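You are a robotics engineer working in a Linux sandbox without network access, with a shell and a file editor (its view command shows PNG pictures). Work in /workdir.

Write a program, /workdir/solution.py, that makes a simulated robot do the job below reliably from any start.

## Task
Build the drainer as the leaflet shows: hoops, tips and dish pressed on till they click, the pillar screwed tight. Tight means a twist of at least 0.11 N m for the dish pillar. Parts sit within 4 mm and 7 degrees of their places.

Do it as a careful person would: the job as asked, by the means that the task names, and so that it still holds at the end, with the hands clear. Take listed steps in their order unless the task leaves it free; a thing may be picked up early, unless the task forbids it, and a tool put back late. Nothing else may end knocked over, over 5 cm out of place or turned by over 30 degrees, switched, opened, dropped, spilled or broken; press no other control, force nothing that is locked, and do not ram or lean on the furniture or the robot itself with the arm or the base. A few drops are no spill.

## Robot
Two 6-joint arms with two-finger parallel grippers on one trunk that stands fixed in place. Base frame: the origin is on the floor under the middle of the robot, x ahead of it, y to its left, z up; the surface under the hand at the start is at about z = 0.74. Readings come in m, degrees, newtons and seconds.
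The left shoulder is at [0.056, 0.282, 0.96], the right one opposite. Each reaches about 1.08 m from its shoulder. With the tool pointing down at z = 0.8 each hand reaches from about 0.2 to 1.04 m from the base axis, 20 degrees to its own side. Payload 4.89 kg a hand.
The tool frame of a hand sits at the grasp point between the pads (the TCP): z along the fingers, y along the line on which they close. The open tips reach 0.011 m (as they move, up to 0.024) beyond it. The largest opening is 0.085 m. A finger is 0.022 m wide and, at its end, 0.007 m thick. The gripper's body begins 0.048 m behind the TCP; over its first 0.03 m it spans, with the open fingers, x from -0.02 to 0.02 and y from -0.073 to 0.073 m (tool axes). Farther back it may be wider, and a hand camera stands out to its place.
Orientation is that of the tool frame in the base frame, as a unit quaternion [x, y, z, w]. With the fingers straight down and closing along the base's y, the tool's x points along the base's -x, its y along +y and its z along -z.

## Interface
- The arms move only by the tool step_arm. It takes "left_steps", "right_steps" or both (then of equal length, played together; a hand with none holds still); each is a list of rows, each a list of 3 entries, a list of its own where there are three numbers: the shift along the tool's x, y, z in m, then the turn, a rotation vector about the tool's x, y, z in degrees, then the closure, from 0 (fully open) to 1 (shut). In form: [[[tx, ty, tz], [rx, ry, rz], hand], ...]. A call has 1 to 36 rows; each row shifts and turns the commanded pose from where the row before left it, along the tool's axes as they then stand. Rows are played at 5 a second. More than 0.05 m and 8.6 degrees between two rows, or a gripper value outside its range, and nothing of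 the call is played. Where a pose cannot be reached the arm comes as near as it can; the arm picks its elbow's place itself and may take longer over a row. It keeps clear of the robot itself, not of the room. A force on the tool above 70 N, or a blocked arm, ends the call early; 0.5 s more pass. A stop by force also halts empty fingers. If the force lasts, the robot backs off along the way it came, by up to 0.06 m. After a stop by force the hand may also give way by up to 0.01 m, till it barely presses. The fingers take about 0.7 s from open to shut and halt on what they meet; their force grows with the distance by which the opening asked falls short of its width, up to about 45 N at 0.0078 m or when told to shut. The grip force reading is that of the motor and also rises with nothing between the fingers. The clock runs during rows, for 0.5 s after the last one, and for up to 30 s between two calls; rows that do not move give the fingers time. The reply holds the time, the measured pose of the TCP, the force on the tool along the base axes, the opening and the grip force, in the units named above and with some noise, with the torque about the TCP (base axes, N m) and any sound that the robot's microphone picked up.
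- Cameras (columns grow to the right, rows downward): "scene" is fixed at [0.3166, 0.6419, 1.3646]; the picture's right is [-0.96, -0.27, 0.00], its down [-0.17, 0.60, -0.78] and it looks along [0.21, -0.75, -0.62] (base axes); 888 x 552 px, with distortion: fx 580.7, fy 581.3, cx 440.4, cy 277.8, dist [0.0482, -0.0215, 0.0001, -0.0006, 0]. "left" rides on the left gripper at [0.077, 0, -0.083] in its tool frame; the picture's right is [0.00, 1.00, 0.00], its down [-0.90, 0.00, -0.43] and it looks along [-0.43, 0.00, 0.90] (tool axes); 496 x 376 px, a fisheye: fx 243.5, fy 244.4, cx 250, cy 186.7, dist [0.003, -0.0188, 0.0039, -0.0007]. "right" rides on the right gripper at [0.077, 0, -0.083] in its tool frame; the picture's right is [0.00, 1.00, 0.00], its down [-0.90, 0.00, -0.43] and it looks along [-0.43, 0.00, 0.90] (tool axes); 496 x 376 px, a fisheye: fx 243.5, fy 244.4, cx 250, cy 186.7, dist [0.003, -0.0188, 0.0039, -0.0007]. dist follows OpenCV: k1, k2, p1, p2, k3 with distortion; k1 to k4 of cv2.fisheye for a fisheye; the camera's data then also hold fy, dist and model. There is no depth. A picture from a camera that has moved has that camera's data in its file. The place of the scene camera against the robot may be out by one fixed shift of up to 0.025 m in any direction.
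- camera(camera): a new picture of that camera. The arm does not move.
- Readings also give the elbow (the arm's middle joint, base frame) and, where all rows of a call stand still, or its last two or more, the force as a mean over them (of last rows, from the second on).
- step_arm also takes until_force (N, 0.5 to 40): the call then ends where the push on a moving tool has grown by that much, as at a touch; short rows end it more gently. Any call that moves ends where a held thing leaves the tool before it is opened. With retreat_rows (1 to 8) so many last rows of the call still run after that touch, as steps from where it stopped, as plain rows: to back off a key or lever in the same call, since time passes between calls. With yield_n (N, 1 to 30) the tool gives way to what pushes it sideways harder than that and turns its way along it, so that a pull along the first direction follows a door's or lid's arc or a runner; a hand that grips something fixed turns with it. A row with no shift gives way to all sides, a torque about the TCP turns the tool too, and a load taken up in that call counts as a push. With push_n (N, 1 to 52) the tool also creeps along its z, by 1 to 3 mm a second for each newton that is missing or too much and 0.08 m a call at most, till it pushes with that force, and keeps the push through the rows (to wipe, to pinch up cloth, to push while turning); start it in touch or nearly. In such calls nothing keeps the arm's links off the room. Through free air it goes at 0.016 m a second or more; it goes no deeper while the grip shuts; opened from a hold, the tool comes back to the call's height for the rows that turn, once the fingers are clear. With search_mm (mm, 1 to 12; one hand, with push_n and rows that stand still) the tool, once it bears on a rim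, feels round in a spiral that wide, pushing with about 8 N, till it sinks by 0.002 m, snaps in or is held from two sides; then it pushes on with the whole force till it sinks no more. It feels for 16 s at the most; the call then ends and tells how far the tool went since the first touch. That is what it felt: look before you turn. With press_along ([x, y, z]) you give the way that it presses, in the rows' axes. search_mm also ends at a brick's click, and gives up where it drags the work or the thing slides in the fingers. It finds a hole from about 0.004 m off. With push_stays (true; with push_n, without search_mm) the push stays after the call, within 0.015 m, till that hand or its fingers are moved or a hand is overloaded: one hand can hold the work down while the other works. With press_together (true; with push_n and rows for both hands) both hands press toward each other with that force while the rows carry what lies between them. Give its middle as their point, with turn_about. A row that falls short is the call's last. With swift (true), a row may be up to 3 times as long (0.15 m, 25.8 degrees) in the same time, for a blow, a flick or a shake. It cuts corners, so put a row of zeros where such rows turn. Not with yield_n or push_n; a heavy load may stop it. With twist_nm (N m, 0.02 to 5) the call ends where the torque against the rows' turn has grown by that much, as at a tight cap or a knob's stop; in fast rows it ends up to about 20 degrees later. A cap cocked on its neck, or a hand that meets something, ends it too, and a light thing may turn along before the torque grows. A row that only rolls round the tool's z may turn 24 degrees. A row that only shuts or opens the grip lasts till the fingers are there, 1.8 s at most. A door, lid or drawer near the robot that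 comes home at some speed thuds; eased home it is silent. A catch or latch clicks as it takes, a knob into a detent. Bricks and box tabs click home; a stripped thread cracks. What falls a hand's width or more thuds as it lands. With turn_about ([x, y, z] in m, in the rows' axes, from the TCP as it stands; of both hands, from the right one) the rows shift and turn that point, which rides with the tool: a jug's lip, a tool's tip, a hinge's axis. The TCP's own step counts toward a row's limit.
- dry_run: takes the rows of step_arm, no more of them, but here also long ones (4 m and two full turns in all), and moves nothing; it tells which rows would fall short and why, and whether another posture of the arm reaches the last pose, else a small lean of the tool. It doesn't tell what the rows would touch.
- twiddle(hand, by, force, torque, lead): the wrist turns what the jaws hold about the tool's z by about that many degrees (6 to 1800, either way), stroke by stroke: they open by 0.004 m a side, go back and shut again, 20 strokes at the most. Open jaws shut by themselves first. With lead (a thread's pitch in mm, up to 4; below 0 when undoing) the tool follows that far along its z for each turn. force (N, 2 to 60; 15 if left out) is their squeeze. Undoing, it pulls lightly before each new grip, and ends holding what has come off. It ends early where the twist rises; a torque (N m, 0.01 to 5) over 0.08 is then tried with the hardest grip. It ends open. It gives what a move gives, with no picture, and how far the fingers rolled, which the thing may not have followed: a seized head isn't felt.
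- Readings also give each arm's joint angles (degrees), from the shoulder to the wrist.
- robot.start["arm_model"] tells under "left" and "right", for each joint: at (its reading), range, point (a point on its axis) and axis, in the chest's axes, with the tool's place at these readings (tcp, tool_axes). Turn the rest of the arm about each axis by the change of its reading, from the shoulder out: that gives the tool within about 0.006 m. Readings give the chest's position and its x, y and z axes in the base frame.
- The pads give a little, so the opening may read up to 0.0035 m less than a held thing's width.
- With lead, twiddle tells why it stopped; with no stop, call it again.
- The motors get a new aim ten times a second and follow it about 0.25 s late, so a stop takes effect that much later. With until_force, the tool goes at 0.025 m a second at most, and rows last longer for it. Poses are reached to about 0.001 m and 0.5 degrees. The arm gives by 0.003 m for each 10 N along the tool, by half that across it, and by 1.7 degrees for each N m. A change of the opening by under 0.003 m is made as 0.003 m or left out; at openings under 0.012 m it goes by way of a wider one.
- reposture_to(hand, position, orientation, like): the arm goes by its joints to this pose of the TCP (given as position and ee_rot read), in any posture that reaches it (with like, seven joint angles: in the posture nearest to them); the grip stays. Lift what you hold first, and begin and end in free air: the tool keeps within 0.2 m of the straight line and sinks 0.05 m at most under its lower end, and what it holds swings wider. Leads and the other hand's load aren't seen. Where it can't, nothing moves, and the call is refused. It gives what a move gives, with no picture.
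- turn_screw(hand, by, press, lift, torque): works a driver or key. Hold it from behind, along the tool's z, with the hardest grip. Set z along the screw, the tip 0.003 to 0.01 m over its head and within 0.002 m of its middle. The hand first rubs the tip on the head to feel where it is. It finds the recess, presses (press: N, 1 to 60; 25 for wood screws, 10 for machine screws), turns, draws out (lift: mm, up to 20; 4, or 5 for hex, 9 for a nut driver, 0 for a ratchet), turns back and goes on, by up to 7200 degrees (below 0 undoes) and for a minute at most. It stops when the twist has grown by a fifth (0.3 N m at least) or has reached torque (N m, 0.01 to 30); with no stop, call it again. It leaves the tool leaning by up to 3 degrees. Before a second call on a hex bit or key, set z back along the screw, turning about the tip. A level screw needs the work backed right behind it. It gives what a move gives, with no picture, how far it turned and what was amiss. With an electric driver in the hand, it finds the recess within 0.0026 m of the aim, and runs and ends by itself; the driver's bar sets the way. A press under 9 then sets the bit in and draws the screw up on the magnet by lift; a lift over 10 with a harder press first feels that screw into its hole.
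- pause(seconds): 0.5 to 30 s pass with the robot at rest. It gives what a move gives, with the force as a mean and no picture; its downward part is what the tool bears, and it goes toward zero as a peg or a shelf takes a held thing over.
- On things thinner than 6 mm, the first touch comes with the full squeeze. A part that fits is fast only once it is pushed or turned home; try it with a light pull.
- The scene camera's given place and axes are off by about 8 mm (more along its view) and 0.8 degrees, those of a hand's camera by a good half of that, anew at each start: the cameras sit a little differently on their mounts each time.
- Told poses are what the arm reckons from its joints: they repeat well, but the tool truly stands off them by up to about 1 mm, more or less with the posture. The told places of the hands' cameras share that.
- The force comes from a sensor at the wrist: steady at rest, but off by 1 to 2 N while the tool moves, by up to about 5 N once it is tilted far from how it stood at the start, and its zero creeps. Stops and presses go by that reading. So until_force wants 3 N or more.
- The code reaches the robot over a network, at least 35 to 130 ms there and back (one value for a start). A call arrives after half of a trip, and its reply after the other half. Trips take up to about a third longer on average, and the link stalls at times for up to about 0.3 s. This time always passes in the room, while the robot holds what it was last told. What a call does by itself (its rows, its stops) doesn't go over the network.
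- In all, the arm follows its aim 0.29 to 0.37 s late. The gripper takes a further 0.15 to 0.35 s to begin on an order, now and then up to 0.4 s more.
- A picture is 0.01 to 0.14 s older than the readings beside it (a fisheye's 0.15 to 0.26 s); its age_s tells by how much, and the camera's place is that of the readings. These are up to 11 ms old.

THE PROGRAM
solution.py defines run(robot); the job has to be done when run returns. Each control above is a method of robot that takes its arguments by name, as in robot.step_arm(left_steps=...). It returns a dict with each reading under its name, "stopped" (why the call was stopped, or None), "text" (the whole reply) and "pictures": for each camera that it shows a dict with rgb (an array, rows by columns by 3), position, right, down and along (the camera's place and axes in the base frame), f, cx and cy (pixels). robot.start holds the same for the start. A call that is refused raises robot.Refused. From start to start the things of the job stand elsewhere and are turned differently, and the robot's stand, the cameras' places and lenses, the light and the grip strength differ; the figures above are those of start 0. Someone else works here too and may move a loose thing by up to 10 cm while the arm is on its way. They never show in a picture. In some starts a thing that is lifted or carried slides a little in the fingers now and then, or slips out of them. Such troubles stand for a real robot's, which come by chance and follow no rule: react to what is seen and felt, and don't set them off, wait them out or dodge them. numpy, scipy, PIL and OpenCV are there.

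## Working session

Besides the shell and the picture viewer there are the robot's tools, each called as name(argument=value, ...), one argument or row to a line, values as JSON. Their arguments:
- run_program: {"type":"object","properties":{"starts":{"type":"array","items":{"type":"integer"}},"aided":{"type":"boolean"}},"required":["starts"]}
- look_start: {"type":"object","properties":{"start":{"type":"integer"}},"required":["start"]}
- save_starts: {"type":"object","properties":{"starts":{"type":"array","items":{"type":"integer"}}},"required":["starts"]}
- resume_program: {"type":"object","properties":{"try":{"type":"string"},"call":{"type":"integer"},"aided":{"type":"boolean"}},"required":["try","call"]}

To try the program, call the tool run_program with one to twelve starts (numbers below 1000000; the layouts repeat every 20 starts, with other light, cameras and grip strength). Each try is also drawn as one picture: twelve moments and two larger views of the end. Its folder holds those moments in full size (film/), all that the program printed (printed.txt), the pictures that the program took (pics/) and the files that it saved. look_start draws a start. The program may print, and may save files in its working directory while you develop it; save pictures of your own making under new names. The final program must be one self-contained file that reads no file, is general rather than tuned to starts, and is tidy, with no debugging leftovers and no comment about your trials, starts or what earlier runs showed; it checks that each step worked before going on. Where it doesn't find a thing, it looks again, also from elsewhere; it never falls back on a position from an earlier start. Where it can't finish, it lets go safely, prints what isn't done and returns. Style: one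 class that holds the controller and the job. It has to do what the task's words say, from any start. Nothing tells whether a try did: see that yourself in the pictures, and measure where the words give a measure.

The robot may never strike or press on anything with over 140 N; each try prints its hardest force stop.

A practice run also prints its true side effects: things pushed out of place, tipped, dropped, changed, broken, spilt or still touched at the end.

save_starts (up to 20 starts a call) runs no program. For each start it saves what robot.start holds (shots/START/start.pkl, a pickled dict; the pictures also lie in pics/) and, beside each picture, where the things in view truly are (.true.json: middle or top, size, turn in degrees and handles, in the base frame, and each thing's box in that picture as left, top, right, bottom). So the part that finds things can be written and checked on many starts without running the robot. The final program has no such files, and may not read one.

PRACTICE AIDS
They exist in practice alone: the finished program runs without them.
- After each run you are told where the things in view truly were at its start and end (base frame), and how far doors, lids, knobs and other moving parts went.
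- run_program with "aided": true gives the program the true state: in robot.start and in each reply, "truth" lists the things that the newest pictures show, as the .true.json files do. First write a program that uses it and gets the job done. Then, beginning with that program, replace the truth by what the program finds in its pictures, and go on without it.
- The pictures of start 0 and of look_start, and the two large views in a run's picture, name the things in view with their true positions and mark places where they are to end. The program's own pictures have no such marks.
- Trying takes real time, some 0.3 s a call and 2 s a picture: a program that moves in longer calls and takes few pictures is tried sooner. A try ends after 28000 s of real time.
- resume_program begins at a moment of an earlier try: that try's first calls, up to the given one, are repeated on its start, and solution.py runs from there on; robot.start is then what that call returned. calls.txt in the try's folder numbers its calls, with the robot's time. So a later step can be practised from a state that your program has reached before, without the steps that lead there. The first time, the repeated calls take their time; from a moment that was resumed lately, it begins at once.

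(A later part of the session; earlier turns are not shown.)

```bash
cd /workdir; cat dev/p4_room.py; echo ------------ OLD; cat /tmp/dev_009/p4_room.py
```

```text
# ---------------------------------------------------------------- reach and room for the hands

MARGINS, WEIGHTS = np.array([(0.002, 16.0), (0.005, 8.0), (0.009, 3.0), (0.014, 1.2), (0.022, 0.4)]).T
BLOCKED = 24.0
JOINT_RADIUS = 0.06
RELIEF = np.array([0.13, 0.12])


def surface(corners, spacing):
    """Points all over the convex hull of these corners."""
    points = []
    for a, b, c in corners[ConvexHull(corners).simplices]:
        count = int(np.linalg.norm([b - a, c - a, c - b], axis=1).max() / spacing) + 1
        i, j = np.triu_indices(count + 1)
        points.append(a + np.outer(i / count, b - a) + np.outer(1 - j / count, c - a))
    points = np.vstack([corners, *points])
    return points[np.unique((points / spacing).round(), axis=0, return_index=True)[1]]


def skin(body):
    if not hasattr(body, "skin"):
        body.skin = np.vstack([surface(piece.corners, 0.0025 + piece.radius / 60) for piece in body.solids])
    return body.skin


def widened(heights, cell):
    """A height map widened by each of the margins."""
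    sizes = 2 * (MARGINS / cell).round().astype(int) - 1
    return np.dstack([cv2.dilate(heights, cv2.getStructuringElement(cv2.MORPH_ELLIPSE, (n, n))) for n in sizes])


@cache
def hand_model(millimetres):
    """The gripper at an opening, with its camera: points on it, and a map of how far it reaches along its z."""
    pieces = gripper_pieces(millimetres * MM) + [block(44, 40, 2, -120, -74, (81, 0)), block(40, 30, 2, -125, -95, (45, 0))]
    relief = np.full((2 * RELIEF / MM).round().astype(int), -1, np.float32)
    for piece in pieces:
        points = surface(piece * MM, 0.0009)
        np.maximum.at(relief, tuple(((points[:, :2] + RELIEF) / MM).round().astype(int).T), points[:, 2])
    relief = cv2.morphologyEx(relief, cv2.MORPH_CLOSE, np.ones((3, 3)))
    return Record(points=np.vstack([surface(piece * MM, 0.007) for piece in pieces]), corners=np.vstack(pieces) * MM,
                  relief=widened(relief, MM) + np.minimum(MARGINS, 0.006).astype(np.float32))


def hand_at(opening):
    return hand_model(round(opening / MM))


def lowest(tool, opening):
    """The height of the hand's lowest point."""
    return apply(tool, hand_at(opening).corners)[:, 2].min()


def backed(tool, opening, height):
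    """The tool pose drawn back along the fingers till the whole hand is above this height."""
    return tool @ shift(z=max(height - lowest(tool, opening), 0) / tool[2, 2])


def swept(points, tool, *openings):
    """How deep the points reach, for each margin, into the way of a hand that comes along its fingers to this pose."""
    local = (points - tool[:3, 3]) @ tool[:3, :3]
    local = local[(np.abs(local[:, :2]) < RELIEF - MM).all(1) & (local[:, 2] < 0.032)]
    cells = tuple(((local[:, :2] + RELIEF) / MM).round().astype(int).T)
    return np.max([(hand_at(opening).relief[cells] - local[:, 2:]).max(0, initial=-1) for opening in openings], 0)


def measure_arm(start, hand):
    """The lengths of an arm, and the place of its shoulder, from the robot's own model."""
    model = start["arm_model"][hand]
    point, axis, tcp = np.array(model["point"]), np.array(model["axis"]), np.array(model["tcp"])
    return Record(base=start["chest position"] + point[0] @ np.array(start["chest axes"]),
                  offset=(point[0] - tcp) @ axis[1], link=(point[6] - point[5]) @ axis[5] * np.sign(axis[5][0]),
                  wrist=abs((tcp - point[5]) @ axis[6]),
                  span=sum(np.linalg.norm(np.cross(point[b] - point[a], axis[1])) for a, b in ((1, 3), (3, 4))))


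def yaw_of(tool):
    return wrapped(heading(tool[:3, 1]) - 90)


def posture(arm, tool):
    """How an arm stands for a tool pose; yaw is the tool's, counted the way round that the wrist can take."""
    centre = tool[:3, 3] - arm.wrist * tool[:3, 2]
    way = centre - arm.base
    azimuth = heading(way) + np.degrees(np.arcsin(np.clip(arm.offset / np.hypot(way[0], way[1]), -1, 1)))
    ahead, across = turn(z=azimuth)[:3, :2].T
    link = unit(np.cross(tool[:3, 2], across))
    joint, twist = centre - arm.link * link, wrapped(yaw_of(tool) - azimuth)
    roll = twist + wrapped(heading([-link @ tool[:3, 0], -link @ tool[:3, 1]]) - twist)
    return Record(yaw=azimuth + twist, roll=max(abs(roll), abs(twist)), skew=abs(tool[:3, 2] @ across),
                  stretch=np.hypot((joint - arm.base) @ ahead, (joint - arm.base)[2]) / arm.span,
                  joints=np.array([centre, joint, joint + arm.offset * across]))


def strain(arm, tool):
    """A cost that grows as the arm nears the end of its reach, at this pose and on the way to it."""
    cost = 4 * ramp(tool[2, 2], -0.75, -0.3)
    for pose, limit in ((tool, 0.99), (tool @ shift(z=-0.05), 0.996), (shift(z=0.12) @ tool, 1.03)):
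        stance = posture(arm, pose)
        if not 0.27 < stance.stretch < limit or stance.roll > 163 or stance.skew > 0.85:
            return np.inf
        cost += 0.7 * (ramp(stance.stretch, 0.88, 1) + ramp(stance.stretch, 0.4, 0.27) + ramp(stance.roll, 130, 200))
    return cost + 8 * ramp(stance.stretch, 0.985, 1.03)


def drawn_in(arm, tool):
    """The tool pose, moved toward the shoulder as far as is needed to reach it."""
    inward = unit(arm.base[:2] - tool[:2, 3])
    poses = (shift(*distance * inward) @ tool for distance in np.arange(0, 0.15, 0.004))
    return next((pose for pose in poses if posture(arm, pose).stretch < 0.992), tool)


def terrain(ground, things):
    """The fixtures and the (shape, pose) pairs: as height maps for each margin, and as points on their surfaces."""
    tops = np.zeros_like(ground.heights)
    pieces = [apply(pose, piece.corners) for body, pose in things for piece in body.solids]
    for corners in sorted(pieces, key=lambda corners: corners[:, 2].max()):
        cells = ((corners[:, 1::-1] - ground.low[::-1]) / GROUND * 16).round().astype(np.int32)
        cv2.fillConvexPoly(tops, cv2.convexHull(cells), float(corners[:, 2].max() - TABLE), cv2.LINE_8, 4)
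    heights = np.maximum(ground.heights, tops)
    heights[heights <= 0] = -0.01
    filled = ground.heights[::3, ::3, None] > np.arange(0.001, 0.3, 0.012)
    shell = np.argwhere(filled & ~ndimage.binary_erosion(filled)) * (3 * GROUND, 3 * GROUND, 0.012)
    points = np.vstack([shell + (*ground.low + GROUND, TABLE + 0.012), *[apply(pose, skin(body)) for body, pose in things]])
    return Record(low=ground.low, heights=widened(heights, GROUND) + TABLE, points=points, near={})


def depths(land, points):
    """How deep the points reach into the terrain, for each margin."""
    cells = np.clip(((points[:, :2] - land.low) / GROUND).round().astype(int), 0, np.array(land.heights.shape[:2]) - 1)
    return (land.heights[cells[:, 0], cells[:, 1]] - points[:, 2:]).max(0)


def nearness(deep):
    deep = np.maximum(deep, 0)
    return WEIGHTS @ (np.minimum(deep / 0.008, 1) + deep) + BLOCKED * (deep[0] > 0.0012)


def crowding(land, tool, way):
    """A cost that grows as a hand that comes to this pose, and shuts there, gets near to things."""
    if lowest(tool, way.width) < TABLE + 0.0012:
        return np.inf
    key = tuple((tool[:3, 3] / 0.03).round())
    if key not in land.near:
        off = land.points - np.multiply(key, 0.03)
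        land.near[key] = land.points[np.hypot(off[:, 0], off[:, 1]) < np.clip(0.1 + 3 * off[:, 2], 0.075, 0.3)]
    return nearness(swept(land.near[key], tool, way.opening, way.width))


def wrist_points(arm, tool):
    """Points round the joints of the wrist."""
    ball = JOINT_RADIUS * unit(np.array([way for way in product((-1, -0.4, 0.4, 1), repeat=3)]))
    return (posture(arm, tool).joints[:, None] + ball).reshape(-1, 3)


def arm_cost(land, arm, tool):
    cost = strain(arm, tool)
    return cost + nearness(depths(land, wrist_points(arm, tool))) if cost < np.inf else cost


def between(arm, start, goal, shares):
    """Tool poses on the straight way from start to goal."""
    yaws = [posture(arm, pose).yaw for pose in (start, goal)]
    level = [turn(z=-yaw) @ pose for yaw, pose in zip(yaws, (start, goal))]
    swing, poses = rotation_vector(inverse(level[0]) @ level[1]), []
    for share in shares:
        poses.append(turn(z=yaws[0] + share * (yaws[1] - yaws[0])) @ level[0] @ turn(*share * swing))
        poses[-1][:3, 3] = start[:3, 3] + share * (goal[:3, 3] - start[:3, 3])
    return poses


def at_height(pose, z):
    return shift(z=z - pose[2, 3]) @ pose


def grasps(kind, lean=0):
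    """Ways to take a part from its top: tool poses in the part's frame, with the width and the opening there."""
    spec = KINDS[kind]
    tilt = about((0, 0, finger_reach(spec.width) - 0.012), turn(y=lean))
    return [Record(pose=pointing_down(aside, 0, spec.hold + finger_reach(spec.width), yaw) @ tilt, width=spec.width,
                   opening=spec.width + 2 * spec.play, cost=abs(aside) * 120 + abs(lean) / 20)
            for yaw in range(0, 360, spec.symmetry if kind in ("hoop", "cup") else 15)
            for aside in ((0, -0.009, 0.009) if kind == "hoop" else (0,))]


def pinches(part):
    """Ways to take a part across one of its bars, from any side that faces up."""
    ways = []
    for bar in KINDS[part.kind].bars:
        up = (part.pose @ bar.frame)[2, :3]
        rolls = bar.rolls or np.degrees(np.arctan2(-up[1], up[2])) + np.array([0, -30, 30, -60, 60, -90, 90, 135, -135, 180])
        for roll, lean, flip in product(rolls, range(-60, 61, 15), (0, 180)):
            side = bar.frame @ turn(x=roll)
            tool = turn(y=lean) @ pointing_down(0, 0, 0, flip) @ shift(z=0.012 - finger_reach(bar.width))
            facing = (part.pose @ side @ tool)[2]
            if facing[2] > -0.45 or abs(facing[1]) > 0.55:
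                continue
            deepest = -lowest(tool, bar.width)
            for bite, play in product((0.0035, 0.0055, 0.008, 0.012), (0.006, 0.003)):
                pose = side @ shift(z=deepest - bite) @ tool
                if swept(skin(part.shape), pose, bar.width + 2 * play)[0] <= 0:
                    ways.append(Record(pose=pose, width=bar.width, opening=bar.width + 2 * play,
                                       cost=bar.cost + 0.03 / bite + 0.02 / play + 2 * abs(facing[1]) - 5.5))
    return ways
------------ OLD


# ---------------------------------------------------------------- reach and room for the hands

MARGINS = ((0.002, 16.0), (0.005, 8.0), (0.009, 3.0), (0.014, 1.2), (0.022, 0.4))
BALL = 0.06 * unit(np.random.default_rng(0).normal(size=(120, 3)))
HAND_POINTS = {}


def surface(corners, spacing):
    """Points (m) all over a convex piece whose corners are given in mm."""
    points = []
    for a, b, c in corners[ConvexHull(corners).simplices]:
        count = int(np.linalg.norm([b - a, c - a, c - b], axis=1).max() / spacing) + 1
        i, j = np.triu_indices(count + 1)
        points.append(a + np.outer(i / count, b - a) + np.outer(1 - j / count, c - a))
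    points = np.vstack(points)
    return np.vstack([corners, points[np.unique((points / spacing).round(), axis=0, return_index=True)[1]]]) * MM


def hand_points(opening):
    """Points on the gripper, its camera and the camera's bracket, in the tool frame."""
    key = round(opening / MM)
    if key not in HAND_POINTS:
        pieces = gripper_pieces(key * MM) + [block(44, 40, 2, -120, -74, (81, 0)), block(40, 30, 2, -125, -95, (45, 0))]
        HAND_POINTS[key] = np.vstack([surface(piece, 3 if k < 2 else 7) for k, piece in enumerate(pieces)])
    return HAND_POINTS[key]


def measure_arm(start, hand):
    """The lengths of an arm, and the place of its shoulder, from the robot's own model."""
    model = start["arm_model"][hand]
    point, axis, tcp = np.array(model["point"]), np.array(model["axis"]), np.array(model["tcp"])
    return Record(base=start["chest position"] + point[0] @ np.array(start["chest axes"]),
                  offset=(point[0] - tcp) @ axis[1], link=(point[6] - point[5]) @ axis[5] * np.sign(axis[5][0]),
                  wrist=abs((tcp - point[5]) @ axis[6]),
                  span=sum(np.linalg.norm(np.cross(point[b] - point[a], axis[1])) for a, b in ((1, 3), (3, 4))))


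def yaw_of(tool):
    return wrapped(heading(tool[:3, 1]) - 90)


def posture(arm, tool):
    """How an arm stands for a tool pose; yaw is the tool's, counted the way round that the wrist can take."""
    centre = tool[:3, 3] - arm.wrist * tool[:3, 2]
    way = centre - arm.base
    azimuth = heading(way) + np.degrees(np.arcsin(np.clip(arm.offset / np.hypot(way[0], way[1]), -1, 1)))
    ahead, across = turn(z=azimuth)[:3, :2].T
    link = unit(np.cross(tool[:3, 2], across))
    joint, twist = centre - arm.link * link, wrapped(yaw_of(tool) - azimuth)
    roll = twist + wrapped(heading([-link @ tool[:3, 0], -link @ tool[:3, 1]]) - twist)
    return Record(yaw=azimuth + twist, roll=max(abs(roll), abs(twist)), skew=abs(tool[:3, 2] @ across),
                  stretch=np.hypot((joint - arm.base) @ ahead, (joint - arm.base)[2]) / arm.span,
                  joints=np.array([centre, joint, joint + arm.offset * across]))


def strain(arm, tool):
    """A cost that grows as the arm nears the end of its reach, at this pose and above it."""
    cost = 4 * ramp(tool[2, 2], -0.75, -0.3)
    for lift in (0, 0.12):
        stance = posture(arm, shift(z=lift) @ tool)
        if not 0.27 < stance.stretch < 0.988 or stance.roll > 163 or stance.skew > 0.85:
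            return np.inf
        cost += ramp(stance.stretch, 0.88, 1) + ramp(stance.stretch, 0.4, 0.27) + 0.5 * ramp(stance.roll, 130, 165)
    return cost


def drawn_in(arm, tool):
    """The tool pose, moved toward the shoulder as far as is needed to reach it."""
    inward = unit(arm.base[:2] - tool[:2, 3])
    poses = [shift(*distance * inward) @ tool for distance in np.arange(0, 0.15, 0.005)]
    return next((pose for pose in poses if posture(arm, pose).stretch < 0.99), tool)


def terrain(ground, things):
    """Height maps of the fixtures and the (shape, pose) pairs, widened by each of the margins."""
    heights = ground.heights.copy()
    pieces = [apply(pose, piece.corners) for body, pose in things for piece in body.solids]
    tops = np.zeros_like(heights)
    for corners in sorted(pieces, key=lambda corners: corners[:, 2].max()):
        cells = ((corners[:, 1::-1] - ground.low[::-1]) / GROUND * 16).round().astype(np.int32)
        cv2.fillConvexPoly(tops, cv2.convexHull(cells), float(corners[:, 2].max() - TABLE), cv2.LINE_8, 4)
    heights = np.maximum(heights, tops)
    heights[heights <= 0] = -0.01
    discs = [cv2.getStructuringElement(cv2.MORPH_ELLIPSE, (2 * int(margin / GROUND) - 1,) * 2) for margin, _ in MARGINS]
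    return Record(low=ground.low, heights=np.dstack([cv2.dilate(heights, disc) for disc in discs]) + TABLE)


def depths(land, points):
    """How deep the points reach into the terrain, for each margin."""
    cells = np.clip(((points[:, :2] - land.low) / GROUND).round().astype(int), 0, np.array(land.heights.shape[:2]) - 1)
    return (land.heights[cells[:, 0], cells[:, 1]] - points[:, 2:]).max(0)


def body_points(arm, tool, opening):
    return np.vstack([apply(tool, hand_points(opening)), (posture(arm, tool).joints[:, None] + BALL).reshape(-1, 3)])


def crowding(land, arm, tool, opening):
    """A cost that grows as a hand that comes straight down to this pose gets near to things."""
    points, (margins, weights) = body_points(arm, tool, opening), np.array(MARGINS).T
    if points[:, 2].min() < TABLE + 0.001:
        return np.inf
    deep = np.maximum(depths(land, points) + np.minimum(margins, 0.006), 0)
    return weights @ (np.minimum(deep / 0.008, 1) + deep)


def between(arm, start, goal, shares):
    """Tool poses on the straight way from start to goal."""
    yaws = [posture(arm, pose).yaw for pose in (start, goal)]
    level = [turn(z=-yaw) @ pose for yaw, pose in zip(yaws, (start, goal))]
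    swing, poses = rotation_vector(inverse(level[0]) @ level[1]), []
    for share in shares:
        poses.append(turn(z=yaws[0] + share * (yaws[1] - yaws[0])) @ level[0] @ turn(*share * swing))
        poses[-1][:3, 3] = start[:3, 3] + share * (goal[:3, 3] - start[:3, 3])
    return poses


def at_height(pose, z):
    return shift(z=z - pose[2, 3]) @ pose


def grasps(kind):
    """Ways to take a part from its top: tool poses in the part's frame, with the width and the opening there."""
    spec = KINDS[kind]
    return [Record(pose=pointing_down(aside, 0, spec.hold + finger_reach(spec.width), yaw), width=spec.width,
                   opening=spec.width + 2 * spec.play, cost=abs(aside) * 120)
            for yaw in range(0, 360, spec.symmetry if kind in ("hoop", "cup") else 15)
            for aside in ((0, -0.009, 0.009) if kind == "hoop" else (0,))]


def pinches(part, land, angles):
    """Ways to take a lying part across its axis, as deep as the ground allows, leaning toward the part's top."""
    spec, ways = KINDS[part.kind], []
    across = unit(np.cross(UP, part.pose[:3, 2])) if abs(part.pose[2, 2]) < 0.95 else part.pose[:3, 1]
    if part.kind == "hoop":
        across = np.copysign(1, across @ part.pose[:3, 0]) * part.pose[:3, 0]
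    frame = turn(z=heading(across) - 90) @ turn(x=np.degrees(np.arcsin(across[2])))
    for (x, z, width), lean, flip, play in product(spec.pinches, angles, (0, 180), (spec.play, 0.003)):
        spot, points = apply(part.pose, [x, 0, z]), hand_points(width + 2 * play)
        tool = shift(*spot) @ frame @ turn(y=lean) @ pointing_down(0, 0, 0, flip) @ shift(z=0.012 - finger_reach(width))
        tips = apply(tool, points[points[:, 2] > finger_reach(width + 2 * play) - 0.02])
        closed = apply(tool, hand_points(width))[:, 2].min()
        rise = max(depths(land, tips)[0] + tips[:, 2].min() - closed + 0.002, TABLE + 0.002 - closed, 0)
        grasp, bite = inverse(part.pose) @ shift(z=rise) @ tool, spot[2] - closed - rise
        if bite > 0.0025 and outside(spec.shape.solids, apply(grasp, points)).min() > 0.0015:
            ways.append(Record(pose=grasp, width=width, opening=width + 2 * play,
                               cost=0.01 / bite + 3 * (play < spec.play)))
    return sorted(ways, key=lambda way: way.cost)
```

```bash
cd /workdir; sed -n 1,330p dev/p5_robot.py
```

```text
# ---------------------------------------------------------------- the robot and its job

SIDE = {"left": 1, "right": -1}
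SURVEY = [(-0.19, 0.40, 0), (0.02, 0.44, 0), (0.08, 0.30, -90), (0.08, 0.10, 90), (-0.19, 0.12, 0)]
SEARCH = [(ahead, aside) for ahead in (-0.17, 0.1) for aside in (-0.3, -0.1, 0.1, 0.3)]
ABOVE_PARTS = TABLE + 0.105
CLICKING = ("hoop", "dish", "tip")
TIGHT = 0.16
MOST_MISHAPS = 30


class Builder:
    """Drives the two arms through the steps of the leaflet."""

    def __init__(self, robot):
        self.robot, self.pose, self.reading, self.clicked = robot, {}, None, False
        self.take_reading(robot.start)
        self.arms = {hand: measure_arm(robot.start, hand) for hand in HANDS}
        self.cameras = {hand: Record(place=inverse(self.pose[hand]) @ told_pose(robot.start["pictures"][hand]),
                                     mount=np.eye(4), neutral=0.0) for hand in HANDS}
        self.closure, self.hand = dict.fromkeys(HANDS, 0.0), "left"
        self.tray = Record(kind="tray", shape=TRAY, pose=None)
        self.parts, self.doubts, self.ground, self.held = [], [], None, None
        self.sites = self.list_sites()

    def list_sites(self):
        """The places to fill, in the leaflet's order.

        A part meets its host at the height entry over its seat, and has found its way in below the height within."""
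        tray = Record(part=self.tray)

        def site(kind, host, at, height, entry, within):
            return Record(kind=kind, host=host, pose=shift(*np.multiply([*at, height], MM)),
                          entry=entry * MM, within=within * MM, part=None)

        hoops = [site("hoop", tray, at, TRAY_FLOOR, 6, 3.3) for at in SLOTS[::-1]]
        cup, pillar = site("cup", tray, CUP_SEAT, TRAY_FLOOR, 10, 3), site("pillar", tray, STUD, TRAY_FLOOR, 12.4, 8.5)
        pegs = [site("peg", tray, at, TRAY_FLOOR, 16, 3) for at in PINS[::-1]]
        return [*hoops, cup, site("divider", cup, (0, 0), 3.5, 76, 3.5), pillar, site("dish", pillar, (0, 0), 54, 10.5, 4),
                *pegs, *[site("tip", peg, (0, 0), 84.5, 10, 4.5) for peg in pegs]]

    # ------------------------------------------------------------ moving

    def take_reading(self, reply):
        self.reading = reply
        self.clicked |= any(sound in str(reply.get("heard")) for sound in ("snap", "click"))
        for hand in HANDS:
            self.pose[hand] = shift(*reply[hand + "_position"])
            self.pose[hand][:3, :3] = Rotation.from_quat(reply[hand + "_ee_rot"]).as_matrix()

    @property
    def tool(self):
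        """The pose of the hand in use."""
        return self.pose[self.hand]

    @property
    def opening(self):
        return self.reading[self.hand + "_gripper_width"]

    def still(self, count):
        return [[[0, 0, 0], [0, 0, 0], self.closure[self.hand]]] * count

    def rows(self, stops, stride):
        """Rows that lead through these poses, with a halt at each."""
        arm, pose, rows = self.arms[self.hand], self.tool, []
        for stop in stops:
            angle = 8 * gap(pose, between(arm, pose, stop, [1 / 8])[0])[1]
            count = int(max(gap(pose, stop)[0] / stride, angle / 8)) + 1
            for following in between(arm, pose, stop, np.arange(1, count + 1) / count):
                step, pose = inverse(pose) @ following, following
                rows.append([step[:3, 3].tolist(), rotation_vector(step).tolist(), self.closure[self.hand]])
            rows += self.still(1)
        return rows

    def play(self, rows, **options):
        """Plays the rows; returns why they were stopped, if they were."""
        for first in range(0, len(rows), 36):
            self.take_reading(self.robot.step_arm(**{self.hand + "_steps": rows[first:first + 36]}, **options))
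            stopped = self.reading["stopped"]
            if self.held and ("left the tool" in str(stopped) or self.opening < self.held.width - 0.006):
                held, self.held = self.held, None
                self.forget(held.part)
                raise RuntimeError(f"the {held.part.kind} slipped out of the fingers")
            if stopped:
                return stopped
        return None

    def move(self, *stops, within=0.002):
        """Moves through free air, and makes sure that the hand is there."""
        for attempt in range(3):
            stopped = self.play(self.rows(stops[-1:] if attempt else stops, 0.03 if self.held else 0.045) + self.still(1))
            if stopped:
                raise RuntimeError(f"the {self.hand} arm was stopped: {stopped}")
            distance, angle = gap(self.tool, stops[-1])
            if distance < within and angle < 0.5 + 400 * within:
                return
            print("   move off", round(distance / MM, 2), round(angle, 2))  #dev
        if distance > 0.004 or angle > 2:
            raise RuntimeError(f"the {self.hand} arm falls short of its aim")

    def headroom(self, land, pose, opening):
        """The least height at which the hand, in this pose and with what it holds, clears the terrain."""
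        points = body_points(self.arms[self.hand], pose, opening)
        if self.held:
            points = np.vstack([points, apply(pose @ self.held.pose, self.held.part.shape.edges[:, :3])])
        return pose[2, 3] + max(depths(land, points)[-1] + 0.02, -1 if self.held else ABOVE_PARTS - points[:, 2].min())

    def travel(self, goal, opening=None):
        """Goes up, across and down to a pose, high enough to clear everything."""
        arm, start, height = self.arms[self.hand], self.tool, max(self.tool[2, 3], goal[2, 3])
        if self.ground:
            land, widest = self.terrain(self.held and self.held.part), max(self.opening, opening or 0)
            way = between(arm, start, goal, np.linspace(0, 1, 40))
            height = min(max(self.headroom(land, pose, widest) for pose in way), 1.05)
        up, down = ([drawn_in(arm, at_height(pose, height))] * int(height - pose[2, 3] > 0.002) for pose in (start, goal))
        if opening is not None:
            if up:
                self.move(up.pop(), within=0.01)
            self.closure[self.hand] = 1 - min(opening, FULLY_OPEN) / FULLY_OPEN
        self.move(*up, *down, goal, within=0.004)

    def feel(self, stops, force):
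        """Moves slowly through the poses; tells whether a push of this force ended it. It leaves no load on the hand."""
        if self.play(self.rows(stops, 0.005 if force < 10 else 0.003), until_force=force):
            return True
        lag = (self.tool - stops[-1])[:3, 3]
        if np.linalg.norm(lag) > 0.0015:
            self.play(self.rows([shift(*lag) @ self.tool], 0.01))
        return False

    def push(self, force):
        """Pushes straight down with a force."""
        return self.feel([shift(z=-0.006 - 0.0005 * force) @ self.tool], force)

    def grip(self, opening):
        self.closure[self.hand] = float(np.clip(1 - opening / FULLY_OPEN, 0, 1))
        self.play(self.still(1))

    def parked(self, hand):
        return gap(self.pose[hand], self.parking(hand))[0] < 0.02

    def parking(self, hand):
        return pointing_down(0.40, SIDE[hand] * 0.58, 1.05)

    def use(self, hand):
        """Takes the other hand out of the way."""
        self.hand = HANDS[hand == "left"]
        if not self.parked(self.hand):
            self.travel(self.parking(self.hand), FULLY_OPEN)
        self.hand = hand

    # ------------------------------------------------------------ looking

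    def view_of(self, hand, reply):
        return make_view(reply["pictures"][hand], self.cameras[hand], self.pose[hand], self.reading[hand + "_gripper_width"])

    def look(self):
        view = self.view_of(self.hand, self.robot.camera(camera=self.hand))
        self.pose[self.hand] = view.tool
        return view

    def look_from(self, hand, poses):
        """Views from those of the poses that this hand reaches, or from higher up where things are in the way."""
        self.use(hand)
        views, land = [], self.ground and self.terrain()
        for pose in poses:
            if land:
                pose = at_height(pose, max(pose[2, 3], min(self.headroom(land, pose, FULLY_OPEN), 1.05)))
            if strain(self.arms[hand], shift(z=-0.1) @ pose) < np.inf:
                self.travel(pose, FULLY_OPEN)
                views.append(self.look())
        return views

    def look_round(self, place):
        """Views of a place on the table from five sides."""
        hand = self.hand if abs(place[1]) < 0.15 else HANDS[int(place[1] < 0)]
        ahead = heading(place - self.arms[hand].base[:2])
        way = np.copysign(1, ahead - yaw_of(self.pose[hand]))
        return self.look_from(hand, [shift(*place, 0.93) @ turn(z=ahead + way * yaw) @ pointing_down(-0.04, 0, 0)
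                                     for yaw in (-136, -68, 0, 68, 136)])

    def things(self, *without):
        return [(thing.shape, thing.pose) for thing in [self.tray, *self.parts]
                if not any(thing is other for other in without)]

    def terrain(self, *without):
        return terrain(self.ground, self.things(*without))

    def forget(self, part):
        self.parts = [other for other in self.parts if other is not part]

    def missing(self):
        counts = {kind: spec.count - sum(part.kind == kind for part in self.parts) for kind, spec in KINDS.items()}
        return {kind: count for kind, count in counts.items() if count}

    def set_up(self):
        """Finds the tray, calibrates the cameras on it, and looks over the table."""
        found = find_tray([self.view_of(hand, self.robot.start) for hand in HANDS])
        print("tray", found and (found.pose[:3, 3].round(3), round(found.quality, 2)))  #dev
        views = []
        for hand in HANDS[::-1]:
            if not found or found.quality < 0.45:
                found = find_tray(self.look_from(hand, [pointing_down(0.45, y, 1.05) for y in (-0.1, 0, 0.1)]))
            if not found or found.quality < 0.2:
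                raise RuntimeError("the tray is not to be seen")
            x, y, side = *found.pose[:2, 3], SIDE[hand]
            wide = self.look_from(hand, [pointing_down(x + ahead, y + side * aside, 1.02, side * yaw)
                                         for ahead, aside, yaw in SURVEY])
            near = self.look_from(hand, [pointing_down(x - 0.03, y, 0.90, side * yaw) for yaw in (110, 55, 0, -55, -110)])
            self.move(pointing_down(x - 0.09, y + side * 0.1, 1.05), within=0.01)
            result = calibrate(levelled(found.pose), near + wide[-1:])
            print("calibrated", hand, (result.mount[:3, 3] / MM).round(1), result.tray[:3, 3].round(4), round(result.quality, 2))  #dev
            if result.quality < 0.4:
                raise RuntimeError("the tray is not seen well enough")
            camera, self.tray.pose = self.cameras[hand], result.tray
            camera.mount, camera.neutral = result.mount, neutral_warmth(result.tray, near)
            for view in wide + near:
                view.pose, view.neutral = view.told @ camera.mount, camera.neutral
            views += wide + near[2:3]
        middle = self.tray.pose[:2, 3]
        self.discover(views, middle + (-0.31, -0.42), middle + (0.33, 0.52))
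        self.map_ground(views)
        if self.missing():
            self.search(middle)
            self.map_ground(views)

    def map_ground(self, views):
        low, places = self.tray.pose[:2, 3] - (0.27, 0.55), np.array([pose[:2, 3] for _, pose in self.things()])
        self.ground = Record(low=low - CELL, heights=fixtures(views, low, low + (0.69, 1.2), self.things()),
                             used=(places.min(0), places.max(0)))

    def discover(self, views, low, high):
        """Adds the missing parts that the views show between two corners of the table."""
        for part in identify(views, self.missing(), low, high, self.things()):
            self.parts.append(Record(kind=part.kind, shape=KINDS[part.kind].shape, pose=part.pose, site=None, sure=False))
            print("  part", part.kind, part.pose[:3, 3].round(3), round(part.quality, 2), "tilt", round(np.degrees(np.arccos(part.pose[2, 2].clip(-1, 1)))))  #dev

    def look_again(self, place):
        """Finds out anew how the tray and the loose parts lie round a place."""
        views = self.look_round(place)
        if np.linalg.norm(self.tray.pose[:2, 3] - place) < 0.25 and not self.track_tray(views):
            found = find_tray(views, [(part.shape, inverse(self.tray.pose) @ part.pose) for part in self.parts if part.site])
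            if found and found.quality > 0.4:
                self.put_tray(found.pose)
                self.track_tray(views)
        for part in [part for part in self.parts if not part.site and np.linalg.norm(part.pose[:2, 3] - place) < 0.2]:
            if not self.confirm(part, best_views(views, part.shape, part.pose, 4)):
                self.forget(part)
        self.discover(views, place - 0.2, place + 0.2)
        for part in self.parts:
            part.sure = np.linalg.norm(part.pose[:2, 3] - place) < 0.2

    def search(self, place):
        """Looks round a place, and then farther and farther from it till no part is missing."""
        others = sorted(self.tray.pose[:2, 3] + SEARCH, key=lambda other: np.linalg.norm(other - place))
        for spot in [place, *others]:
            print("search", spot.round(3), self.missing())  #dev
            self.look_again(spot)
            if not self.missing():
                return
            if getattr(self, "one_ring", False) and self.robot.n > 60 and self.doubts: break  #dev
        raise LookupError("not to be found: " + ", ".join(self.missing()))

    def confirm(self, part, views):
        """Refines where a loose part rests; tells whether it is there."""
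        found = fit(part.shape, part.pose, views, freedom(part.kind, part.pose, 0.004), others=self.things(part))
        print("   confirm", part.kind, round(found.quality, 2), round(found.seen), ((found.pose - part.pose)[:3, 3] / MM).round(1))  #dev
        if found.quality > KINDS[part.kind].convincing:
            part.pose = found.pose
        return found.quality > KINDS[part.kind].convincing

    def load(self):
        """What the hand holds, as a list of (shape, pose) pairs."""
        return [(self.held.part.shape, self.tool @ self.held.pose)] if self.held else []

    def put_tray(self, pose):
        change = levelled(pose) @ inverse(self.tray.pose)
        for thing in [self.tray] + [part for part in self.parts if part.site]:
            thing.pose = change @ thing.pose

    def track_tray(self, views):
        """Refines the tray's pose, and so that of the parts on it; tells whether the tray is there."""
        others = self.things(self.tray, self.held and self.held.part) + self.load()
        found = fit(TRAY, self.tray.pose, views, [0.003, 0.003, 0.001, 0.15, 0.15, 1], others=others)
        print("   tray", round(found.quality, 2), round(found.seen), found.seen and (found.step * ([1000] * 3 + [1] * 3)).round(2))  #dev
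        if found.quality > 0.4:
            self.put_tray(found.pose)
        return found.quality > 0.4

    # ------------------------------------------------------------ planning

    def plan(self, part, ways, goals, hands=HANDS):
        """The hand, the grasp and the goal that leave the most room; its cost is infinite if no hand reaches."""
        land, best, costs = self.terrain(part), Record(part=part, cost=np.inf), {}

        def cost(hand, tool, opening):
            key = hand, opening, tool.round(4).tobytes()
            if key not in costs:
                costs[key] = strain(self.arms[hand], tool)
                if costs[key] < np.inf:
                    costs[key] += crowding(land, self.arms[hand], tool, opening)
            return costs[key]

        for hand, way in product(hands, ways):
            arm, start = self.arms[hand], part.pose @ way.pose
            first = 0.3 * self.parked(hand) + way.cost + abs(posture(arm, start).yaw) / 500
            first += 0 if self.held else cost(hand, start, way.opening)
            for goal in goals if first < best.cost else ():
                end = goal @ way.pose
                total = (first + cost(hand, end, way.opening) + np.linalg.norm((end - start)[:2, 3])
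                         + abs(posture(arm, end).yaw - posture(arm, start).yaw) / 400)
                if total < best.cost:
                    best = Record(part=part, hand=hand, way=way, goal=goal, cost=total)
        return best

    def free_places(self, part, attitude):
        """Poses on the table with room all round, the nearer ones first."""
        land = self.terrain(part)
        room = ndimage.distance_transform_edt(land.heights[..., 0] <= TABLE)[::10, ::10] * GROUND
        places = land.low + np.moveaxis(np.indices(room.shape), 0, -1) * 10 * GROUND
        low, high = self.ground.used
        room *= ((places > low + 0.02) & (places < high - 0.02)).all(-1)
        merit = np.minimum(room, 0.09) - 0.05 * np.linalg.norm(places - part.pose[:2, 3], axis=-1)
        spots = []
        for k in np.argsort(-merit, axis=None)[:np.count_nonzero(room > 0.6 * part.shape.radius + 0.022)]:
            place = places.reshape(-1, 2)[k]
            if len(spots) < 8 and all(np.linalg.norm(place - spot) > 0.045 for spot in spots):
                spots.append(place)
```

```bash
cd /workdir; sed -n 331,600p dev/p5_robot.py; cat dev/rec.py
```

```text
        return [shift(*spot, TABLE) @ turn(z=yaw) @ attitude for spot in spots for yaw in range(0, 360, 30)]

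    def plan_to_stand(self, part):
        """How to stand a part on a free place, or else how to lay it where there is room for that."""
        land, spec = self.terrain(part), KINDS[part.kind]
        ways = grasps(part.kind) if part.pose[2, 2] > 0.6 else []
        ways += pinches(part, land, (0, 20, 30, 40, 50, 60)) if part.pose[2, 2] < 0.9 else []
        direct = self.plan(part, ways, self.free_places(part, np.eye(4)))
        if direct.cost < 5 or part.pose[2, 2] > 0.6:
            return direct
        attitude = max((rest for rest in spec.fallen if rest[2, 2] > -0.5), key=lambda rest: rest[2, :3] @ part.pose[2, :3])
        lying = Record(kind=part.kind, pose=shift(z=TABLE) @ attitude)
        leaning = pinches(lying, Record(low=land.low, heights=np.zeros((1, 1, 1))), (40, 50))[:4]

        def hardship(goal):
            return min(strain(arm, goal @ way.pose) + crowding(land, arm, goal @ way.pose, way.opening)
                       for arm in self.arms.values() for way in leaning)

        aside = self.plan(part, ways, sorted(self.free_places(part, attitude), key=hardship)[:10])
        print("   direct", round(direct.cost, 1), "aside", round(aside.cost, 1))  #dev
        return aside if aside.cost + 4 < direct.cost else direct

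    # ------------------------------------------------------------ handling

    def clear_of(self, part, tool, opening, least=0.0):
        """The tool pose drawn back along the fingers, and that pose raised above the part."""
        back = tool @ shift(z=-0.02)
        top = max(apply(part.pose, part.shape.corners)[:, 2].max() + 0.012, least)
        return back, shift(z=max(top - apply(back, hand_points(opening))[:, 2].min(), 0)) @ back

    def pick(self, plan):
        part = plan.part
        if plan.cost == np.inf:
            raise RuntimeError(f"no hand can get at the {part.kind}")
        way = plan.way
        print("pick", part.kind, plan.hand, part.pose[:3, 3].round(3), "yaw", round(yaw_of(part.pose @ way.pose)), "to", round(yaw_of(plan.goal @ way.pose)), "lean", round(np.degrees(np.arccos(-(part.pose @ way.pose)[2, 2].clip(-1, 1)))), "cost", round(plan.cost, 1), "t", self.reading["time_s"])  #dev
        self.use(plan.hand)
        self.travel(self.clear_of(part, part.pose @ way.pose, way.opening, ABOVE_PARTS)[1], way.opening)
        sure, part.sure = part.sure, False
        if not self.confirm(part, [self.look()]) and not sure:
            raise RuntimeError(f"the {part.kind} is not where it was")
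        grasp = part.pose @ way.pose
        back, above = self.clear_of(part, grasp, way.opening)
        if gap(self.tool, above)[0] > 0.012 or np.linalg.norm((self.tool - above)[:2, 3]) > 0.0015:
            self.move(above)
        if self.feel([back] * leans(back) + [grasp], 6) and gap(self.tool, grasp)[0] > 0.0025:
            raise RuntimeError(f"the fingers met something beside the {part.kind}")
        self.grip(way.width - 0.009)
        if not -0.005 < self.opening - way.width < 0.003:
            self.grip(way.opening)
            raise RuntimeError(f"the fingers missed the {part.kind}")
        view = self.look()
        found = fit(part.shape, inverse(view.tool) @ part.pose, [view], [0.0015, 0.001, 0.0005, 0.3, 0.3, 1.0],
                    others=self.things(part), frames=[view.tool])
        print("   held", round(found.quality, 2), round(found.seen), found.seen and (found.step * ([1000] * 3 + [1] * 3)).round(1), self.opening)  #dev
        self.held = Record(part=part, pose=found.pose, view=view, width=way.width, opening=way.opening)

    def carry(self, goal):
        """Takes the held part to a pose, and looks there whether it has slid in the fingers."""
        held = self.held
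        self.travel(goal @ inverse(held.pose))
        view = self.look()
        if slide(held.part.shape, held.pose, held.view, view).any(): print("   SLID", slide(held.part.shape, held.pose, held.view, view) / MM)  #dev
        held.pose, held.view = shift(*slide(held.part.shape, held.pose, held.view, view)) @ held.pose, view
        return view

    def let_go(self):
        held, self.held = self.held, None
        held.part.pose = self.tool @ held.pose
        self.grip(held.opening)
        back, above = self.clear_of(held.part, self.tool, held.opening)
        self.move(*[back] * leans(back), above, within=0.003)

    def set_down(self, goal):
        part = self.held.part
        self.carry(shift(z=0.012) @ goal)
        self.feel([shift(z=-0.004) @ goal @ inverse(self.held.pose)], 3)
        self.let_go()
        part.pose = shift(*(part.pose - goal)[:2, 3]) @ goal

    def seat(self, site, pose):
        """The pose of a part that is home at a site, turned as near to this pose as it fits."""
        seat, symmetry = site.host.part.pose @ site.pose, KINDS[site.kind].symmetry or 1
        return seat @ turn(z=symmetry * round(heading((inverse(seat) @ pose)[:3, 0]) / symmetry))

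    def at_site(self, part, site):
        """Whether a part has found its way into a site."""
        seat = self.seat(site, part.pose)
        off = (part.pose - seat)[:3, 3]
        return np.linalg.norm(off[:2]) < 0.0025 and off[2] < site.within and gap(part.pose, seat)[1] < 6

    def bring(self, site, goal):
        """Carries the held part over its site and lowers it in."""
        part, host = self.held.part, site.host.part
        view = self.carry(shift(z=site.entry + 0.016) @ goal)
        if not self.track_tray([view]):
            raise RuntimeError("the tray is not where it was")
        if host.kind in ("cup", "peg"):
            found = fit(host.shape, host.pose, [view], [0.0005, 0.0005, 0, 0, 0, 1.0 * (host.kind == "cup")],
                        ((4, 2.5), (2, 2)), self.things(host, part) + self.load())
            print("   host", round(found.quality, 2), round(found.seen), found.seen and (found.step * ([1000] * 3 + [1] * 3)).round(2))  #dev
            host.pose = found.pose
        home = self.seat(site, goal) @ inverse(self.held.pose)

        def height():
            if getattr(self, "told", 0) != self.robot.n: self.told = self.robot.n; print("   height", ((self.tool - home)[:3, 3] / MM).round(1), self.reading[self.hand + "_force"], self.clicked)  #dev
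            return (self.tool - home)[2, 3]

        self.move(shift(z=site.entry + 0.009) @ home, within=0.0012)
        self.feel([shift(z=-0.003) @ home], 5)
        within = site.within + max(height() - site.entry, 0)
        if height() > within:
            self.feel([shift(z=-0.008) @ home], 11)
        if height() > within and not self.clicked:
            self.play(self.still(5), push_n=10, search_mm=3)
        if height() > within and not self.clicked:
            raise RuntimeError(f"the {part.kind} does not go in")

    def touch_top(self, part):
        """Sets the shut fingers on a part's middle; returns how far over the part's foot they meet it."""
        self.grip(0)
        top = shift(*part.pose[:3, 3]) @ pointing_down(0, 0, finger_reach(0), yaw_of(self.tool))
        self.move(shift(z=KINDS[part.kind].height + 0.012) @ top, within=0.0015)
        self.feel([top], 4)
        print("   touched", part.kind, round((self.tool - top)[2, 3] / MM, 1))  #dev
        return (self.tool - top)[2, 3]

    def fasten(self, site):
        """Presses or screws the held part home as its kind asks, and lets go of it."""
        part, spec = self.held.part, KINDS[site.kind]
        if site.kind in CLICKING and not self.clicked:
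            self.push(24)
            print("   pushed", self.clicked, self.reading[self.hand + "_force"])  #dev
        if site.kind == "pillar":
            self.screw()
        self.let_go()
        part.pose = self.seat(site, part.pose)
        if site.kind in CLICKING and not self.clicked:
            above = self.tool
            self.touch_top(part)
            for force in (32, 52):
                if not self.clicked:
                    self.play(self.still(8), push_n=force)
                    print("   pressed", force, self.clicked, round((self.tool[2, 3] - finger_reach(0) - part.pose[2, 3]) / MM, 1))  #dev
            self.move(at_height(self.tool, above[2, 3] + 0.01), within=0.003)
            if not self.clicked:
                raise RuntimeError(f"the {site.kind} did not click")
        if site.kind == "pillar":
            above = self.tool
            proud = self.touch_top(part) - spec.height
            self.move(at_height(self.tool, above[2, 3] + 0.01), within=0.003)
            if abs(proud) > 0.003:
                raise RuntimeError("the pillar is not down on the tray")

    def screw(self):
        """Turns the pillar on till the twist shows that it is tight."""
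        for _ in range(4):
            self.take_reading(self.robot.twiddle(hand=self.hand, by=1200, force=25, torque=TIGHT, lead=1.6))
            if "twist" in str(self.reading["stopped"]):
                return
        self.let_go()
        raise RuntimeError("the pillar does not get tight")

    # ------------------------------------------------------------ the job

    def on_tray(self, part):
        points = apply(inverse(self.tray.pose) @ part.pose, part.shape.corners)
        return (np.abs(points[:, :2]) < TRAY.corners[:, :2].max(0)).all(1).any()

    def next_step(self):
        """Fills the next site, or gets a part ready for it."""
        sites = [site for site in self.sites if not site.part]
        kind, loose = sites[0].kind, [part for part in self.parts if not part.site]
        landed = [(site, part) for site in sites if site.kind == kind for part in loose
                  if part.kind == kind and self.at_site(part, site)]
        strays = [part for part in loose if self.on_tray(part)]
        ready = [part for part in loose if part.kind == kind and standing(part.pose)]
        if landed:
            site, part = landed[0]
            plan = self.plan(part, grasps(kind), [part.pose])
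        elif strays or not ready:
            plan = min(map(self.plan_to_stand, strays or [part for part in loose if part.kind == kind]),
                       key=lambda plan: plan.cost)
            self.pick(plan)
            return self.set_down(plan.goal)
        else:
            site, seat = sites[0], sites[0].host.part.pose @ sites[0].pose
            goals = [seat @ turn(z=yaw) for yaw in range(0, 360, KINDS[kind].symmetry or 15)]
            plan = min((self.plan(part, grasps(kind), goals) for part in ready), key=lambda plan: plan.cost)
        self.pick(plan)
        self.clicked = False
        if not landed:
            self.bring(site, plan.goal)
        self.fasten(site)
        plan.part.site, site.part = site, plan.part
        view = self.look()  #dev
        self.track_tray([view])  #dev
        found = fit(plan.part.shape, plan.part.pose, [view], [0.0005, 0.0005, 0.003, 0.5, 0.5, 0.5], others=self.things(plan.part))  #dev
        print("   seated", round(found.quality, 2), round(found.seen), found.seen and (found.step * ([1000] * 3 + [1] * 3)).round(2))  #dev

    def free_hand(self):
        """Draws the hand back from where it is, and stands what it holds on the table."""
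        if not self.held:
            self.move(self.tool @ shift(z=-0.03), within=0.01)
            return
        part = self.held.part
        self.move(shift(z=0.03) @ self.tool, within=0.004)
        part.pose = self.tool @ self.held.pose
        way = Record(pose=inverse(self.held.pose), opening=self.held.opening, cost=0.0)
        plans = [self.plan(part, [way], self.free_places(part, attitude), [self.hand])
                 for attitude in [np.eye(4), *KINDS[part.kind].fallen]]
        plan = min(plans, key=lambda plan: plan.cost)
        if plan.cost == np.inf:
            raise RuntimeError(f"there is no place to put the {part.kind} down")
        self.set_down(plan.goal)

    def work(self):
        """Clears up after any mishap, and then goes on with the leaflet to its end."""
        if not self.ground:
            self.set_up()
        if self.doubts:
            self.checkpoint()  #dev
            self.free_hand()
        while self.doubts:
            self.search(self.doubts[-1])
            self.doubts.pop()
        while not all(site.part for site in self.sites):
            self.checkpoint()  #dev
            self.next_step()

    def build(self):
        for _ in range(MOST_MISHAPS):
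            try:
                self.work()
                break
            except LookupError as loss:
                print("Giving up:", loss)
                break
            except (RuntimeError, self.robot.Refused) as mishap:
                print("Mishap:", mishap)
                if self.give_up(mishap): break  #dev
                place = apply(self.tool, [0, 0, 0.03])[:2]
                if self.ground and all(np.linalg.norm(place - doubt) > 0.08 for doubt in self.doubts):
                    self.doubts.append(place)
        self.checkpoint()  #dev
        for hand in HANDS:
            self.use(hand)
        undone = [site.kind for site in self.sites if not site.part]
        print("Not done: " + ", ".join(undone) if undone else "The drainer is built.")


def run(robot):
    Builder(robot).build()


import pickle as _pickle, time as _time, builtins as _b, traceback as _tb, os as _os, glob as _glob
np.set_printoptions(suppress=True, linewidth=200)
_out = open('log.txt', 'w')
def print(*a, **k): _b.print(*a, file=_out, flush=True)
class _Rec:
    def __init__(s, r):
        s.r = r; s.start = r.start; s.Refused = r.Refused; s.n = 0; s.f = open('log.pkl', 'wb')
        _pickle.dump(r.start, s.f)
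    def __getattr__(s, name):
        def f(**kw):
            try:
                out = getattr(s.r, name)(**kw)
            except s.r.Refused as e:
                print('      REFUSED', name, e); raise
            s.n += 1
            keep = {k: v for k, v in out.items() if k != 'pictures'}
            keep['pictures'] = {c: {k: (v if k != 'rgb' else cv2.imencode('.png', v)[1]) for k, v in p.items()} for c, p in out.get('pictures', {}).items()}
            _pickle.dump((name, kw, keep), s.f); s.f.flush()
            ex = [l for l in out['text'].split('\n') if not l.startswith(('left_', 'right_', 'left joints', 'right joints', 'chest', 'time_s', 'taken'))]
            ex = [l[:90] for l in ex if 'as much as was asked' not in l]
            if ex or name == 'twiddle':
                print('      #%d' % s.n, name, {k: v for k, v in kw.items() if 'steps' not in k}, out.get('time_s'), ex)
            return out
        return f
class _P(_pickle.Pickler):
    def persistent_id(s, o):
        if o is TRAY: return 'tray'
        if isinstance(o, Record) and hasattr(o, 'solids'): return [k for k in SHAPES if SHAPES[k] is o][0]
class _U(_pickle.Unpickler):
    def persistent_load(s, k): return TRAY if k == 'tray' else SHAPES[k]
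def _checkpoint(self):
    n = self.robot.n
    with open('state_%d.pkl' % n, 'wb') as f: _P(f).dump({k: v for k, v in self.__dict__.items() if k != 'robot'})
    print('== checkpoint', n)
Builder.checkpoint = _checkpoint
Builder.one_ring = True
def _give_up(self, mishap):
    _b.print(self.robot.n, str(mishap)[:60])
    self.n_mishaps = getattr(self, 'n_mishaps', 0) + 1
    return 'not to be found' in str(mishap) or self.n_mishaps > 7
Builder.give_up = _give_up
_search = Builder.search
def _skip(self, place):
    try: _search(self, place)
    except LookupError as e:
        _b.print(self.robot.n, e); print('SKIP', e)
        for kind, n in self.missing().items():
            KINDS[kind].count -= n
            gone = [s for s in self.sites if s.kind == kind and not s.part][-(6 if kind == 'hoop' else n):]
            self.sites = [s for s in self.sites if not any(s is g or s.host is g for g in gone)]
Builder.search = _skip
def run(robot):
    r = _Rec(robot); t = _time.time(); c = _time.process_time()
    try:
        if robot.start['time_s'] > 0:
            b = Builder.__new__(Builder)
            for path in open('/workdir/dev/resume.txt').read().split():
                d = _U(open(path, 'rb')).load()
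                if abs(d['reading']['time_s'] - robot.start['time_s']) < 3 and np.allclose(d['reading']['left_position'] + d['reading']['right_position'], robot.start['left_position'] + robot.start['right_position'], atol=0.004):
                    b.__dict__.update(d); r.n = int(path.split('_')[-1][:-4]); print('resumed', path); break
            b.robot = r; b.take_reading(robot.start)
            if '_patch' in globals(): _patch(b)
        else:
            b = Builder(r)
        b.build()
    except Exception:
        print(_tb.format_exc()); _b.print(_tb.format_exc()[-200:])
    _b.print('END', ''.join(s.kind[0] for s in b.sites if s.part), 'mishaps', getattr(b, 'n_mishaps', 0))
    _b.print('real %.0f s, cpu %.0f s, calls %d, %d MB' % (_time.time() - t, _time.process_time() - c, r.n, __import__('resource').getrusage(0).ru_maxrss // 1024))
```

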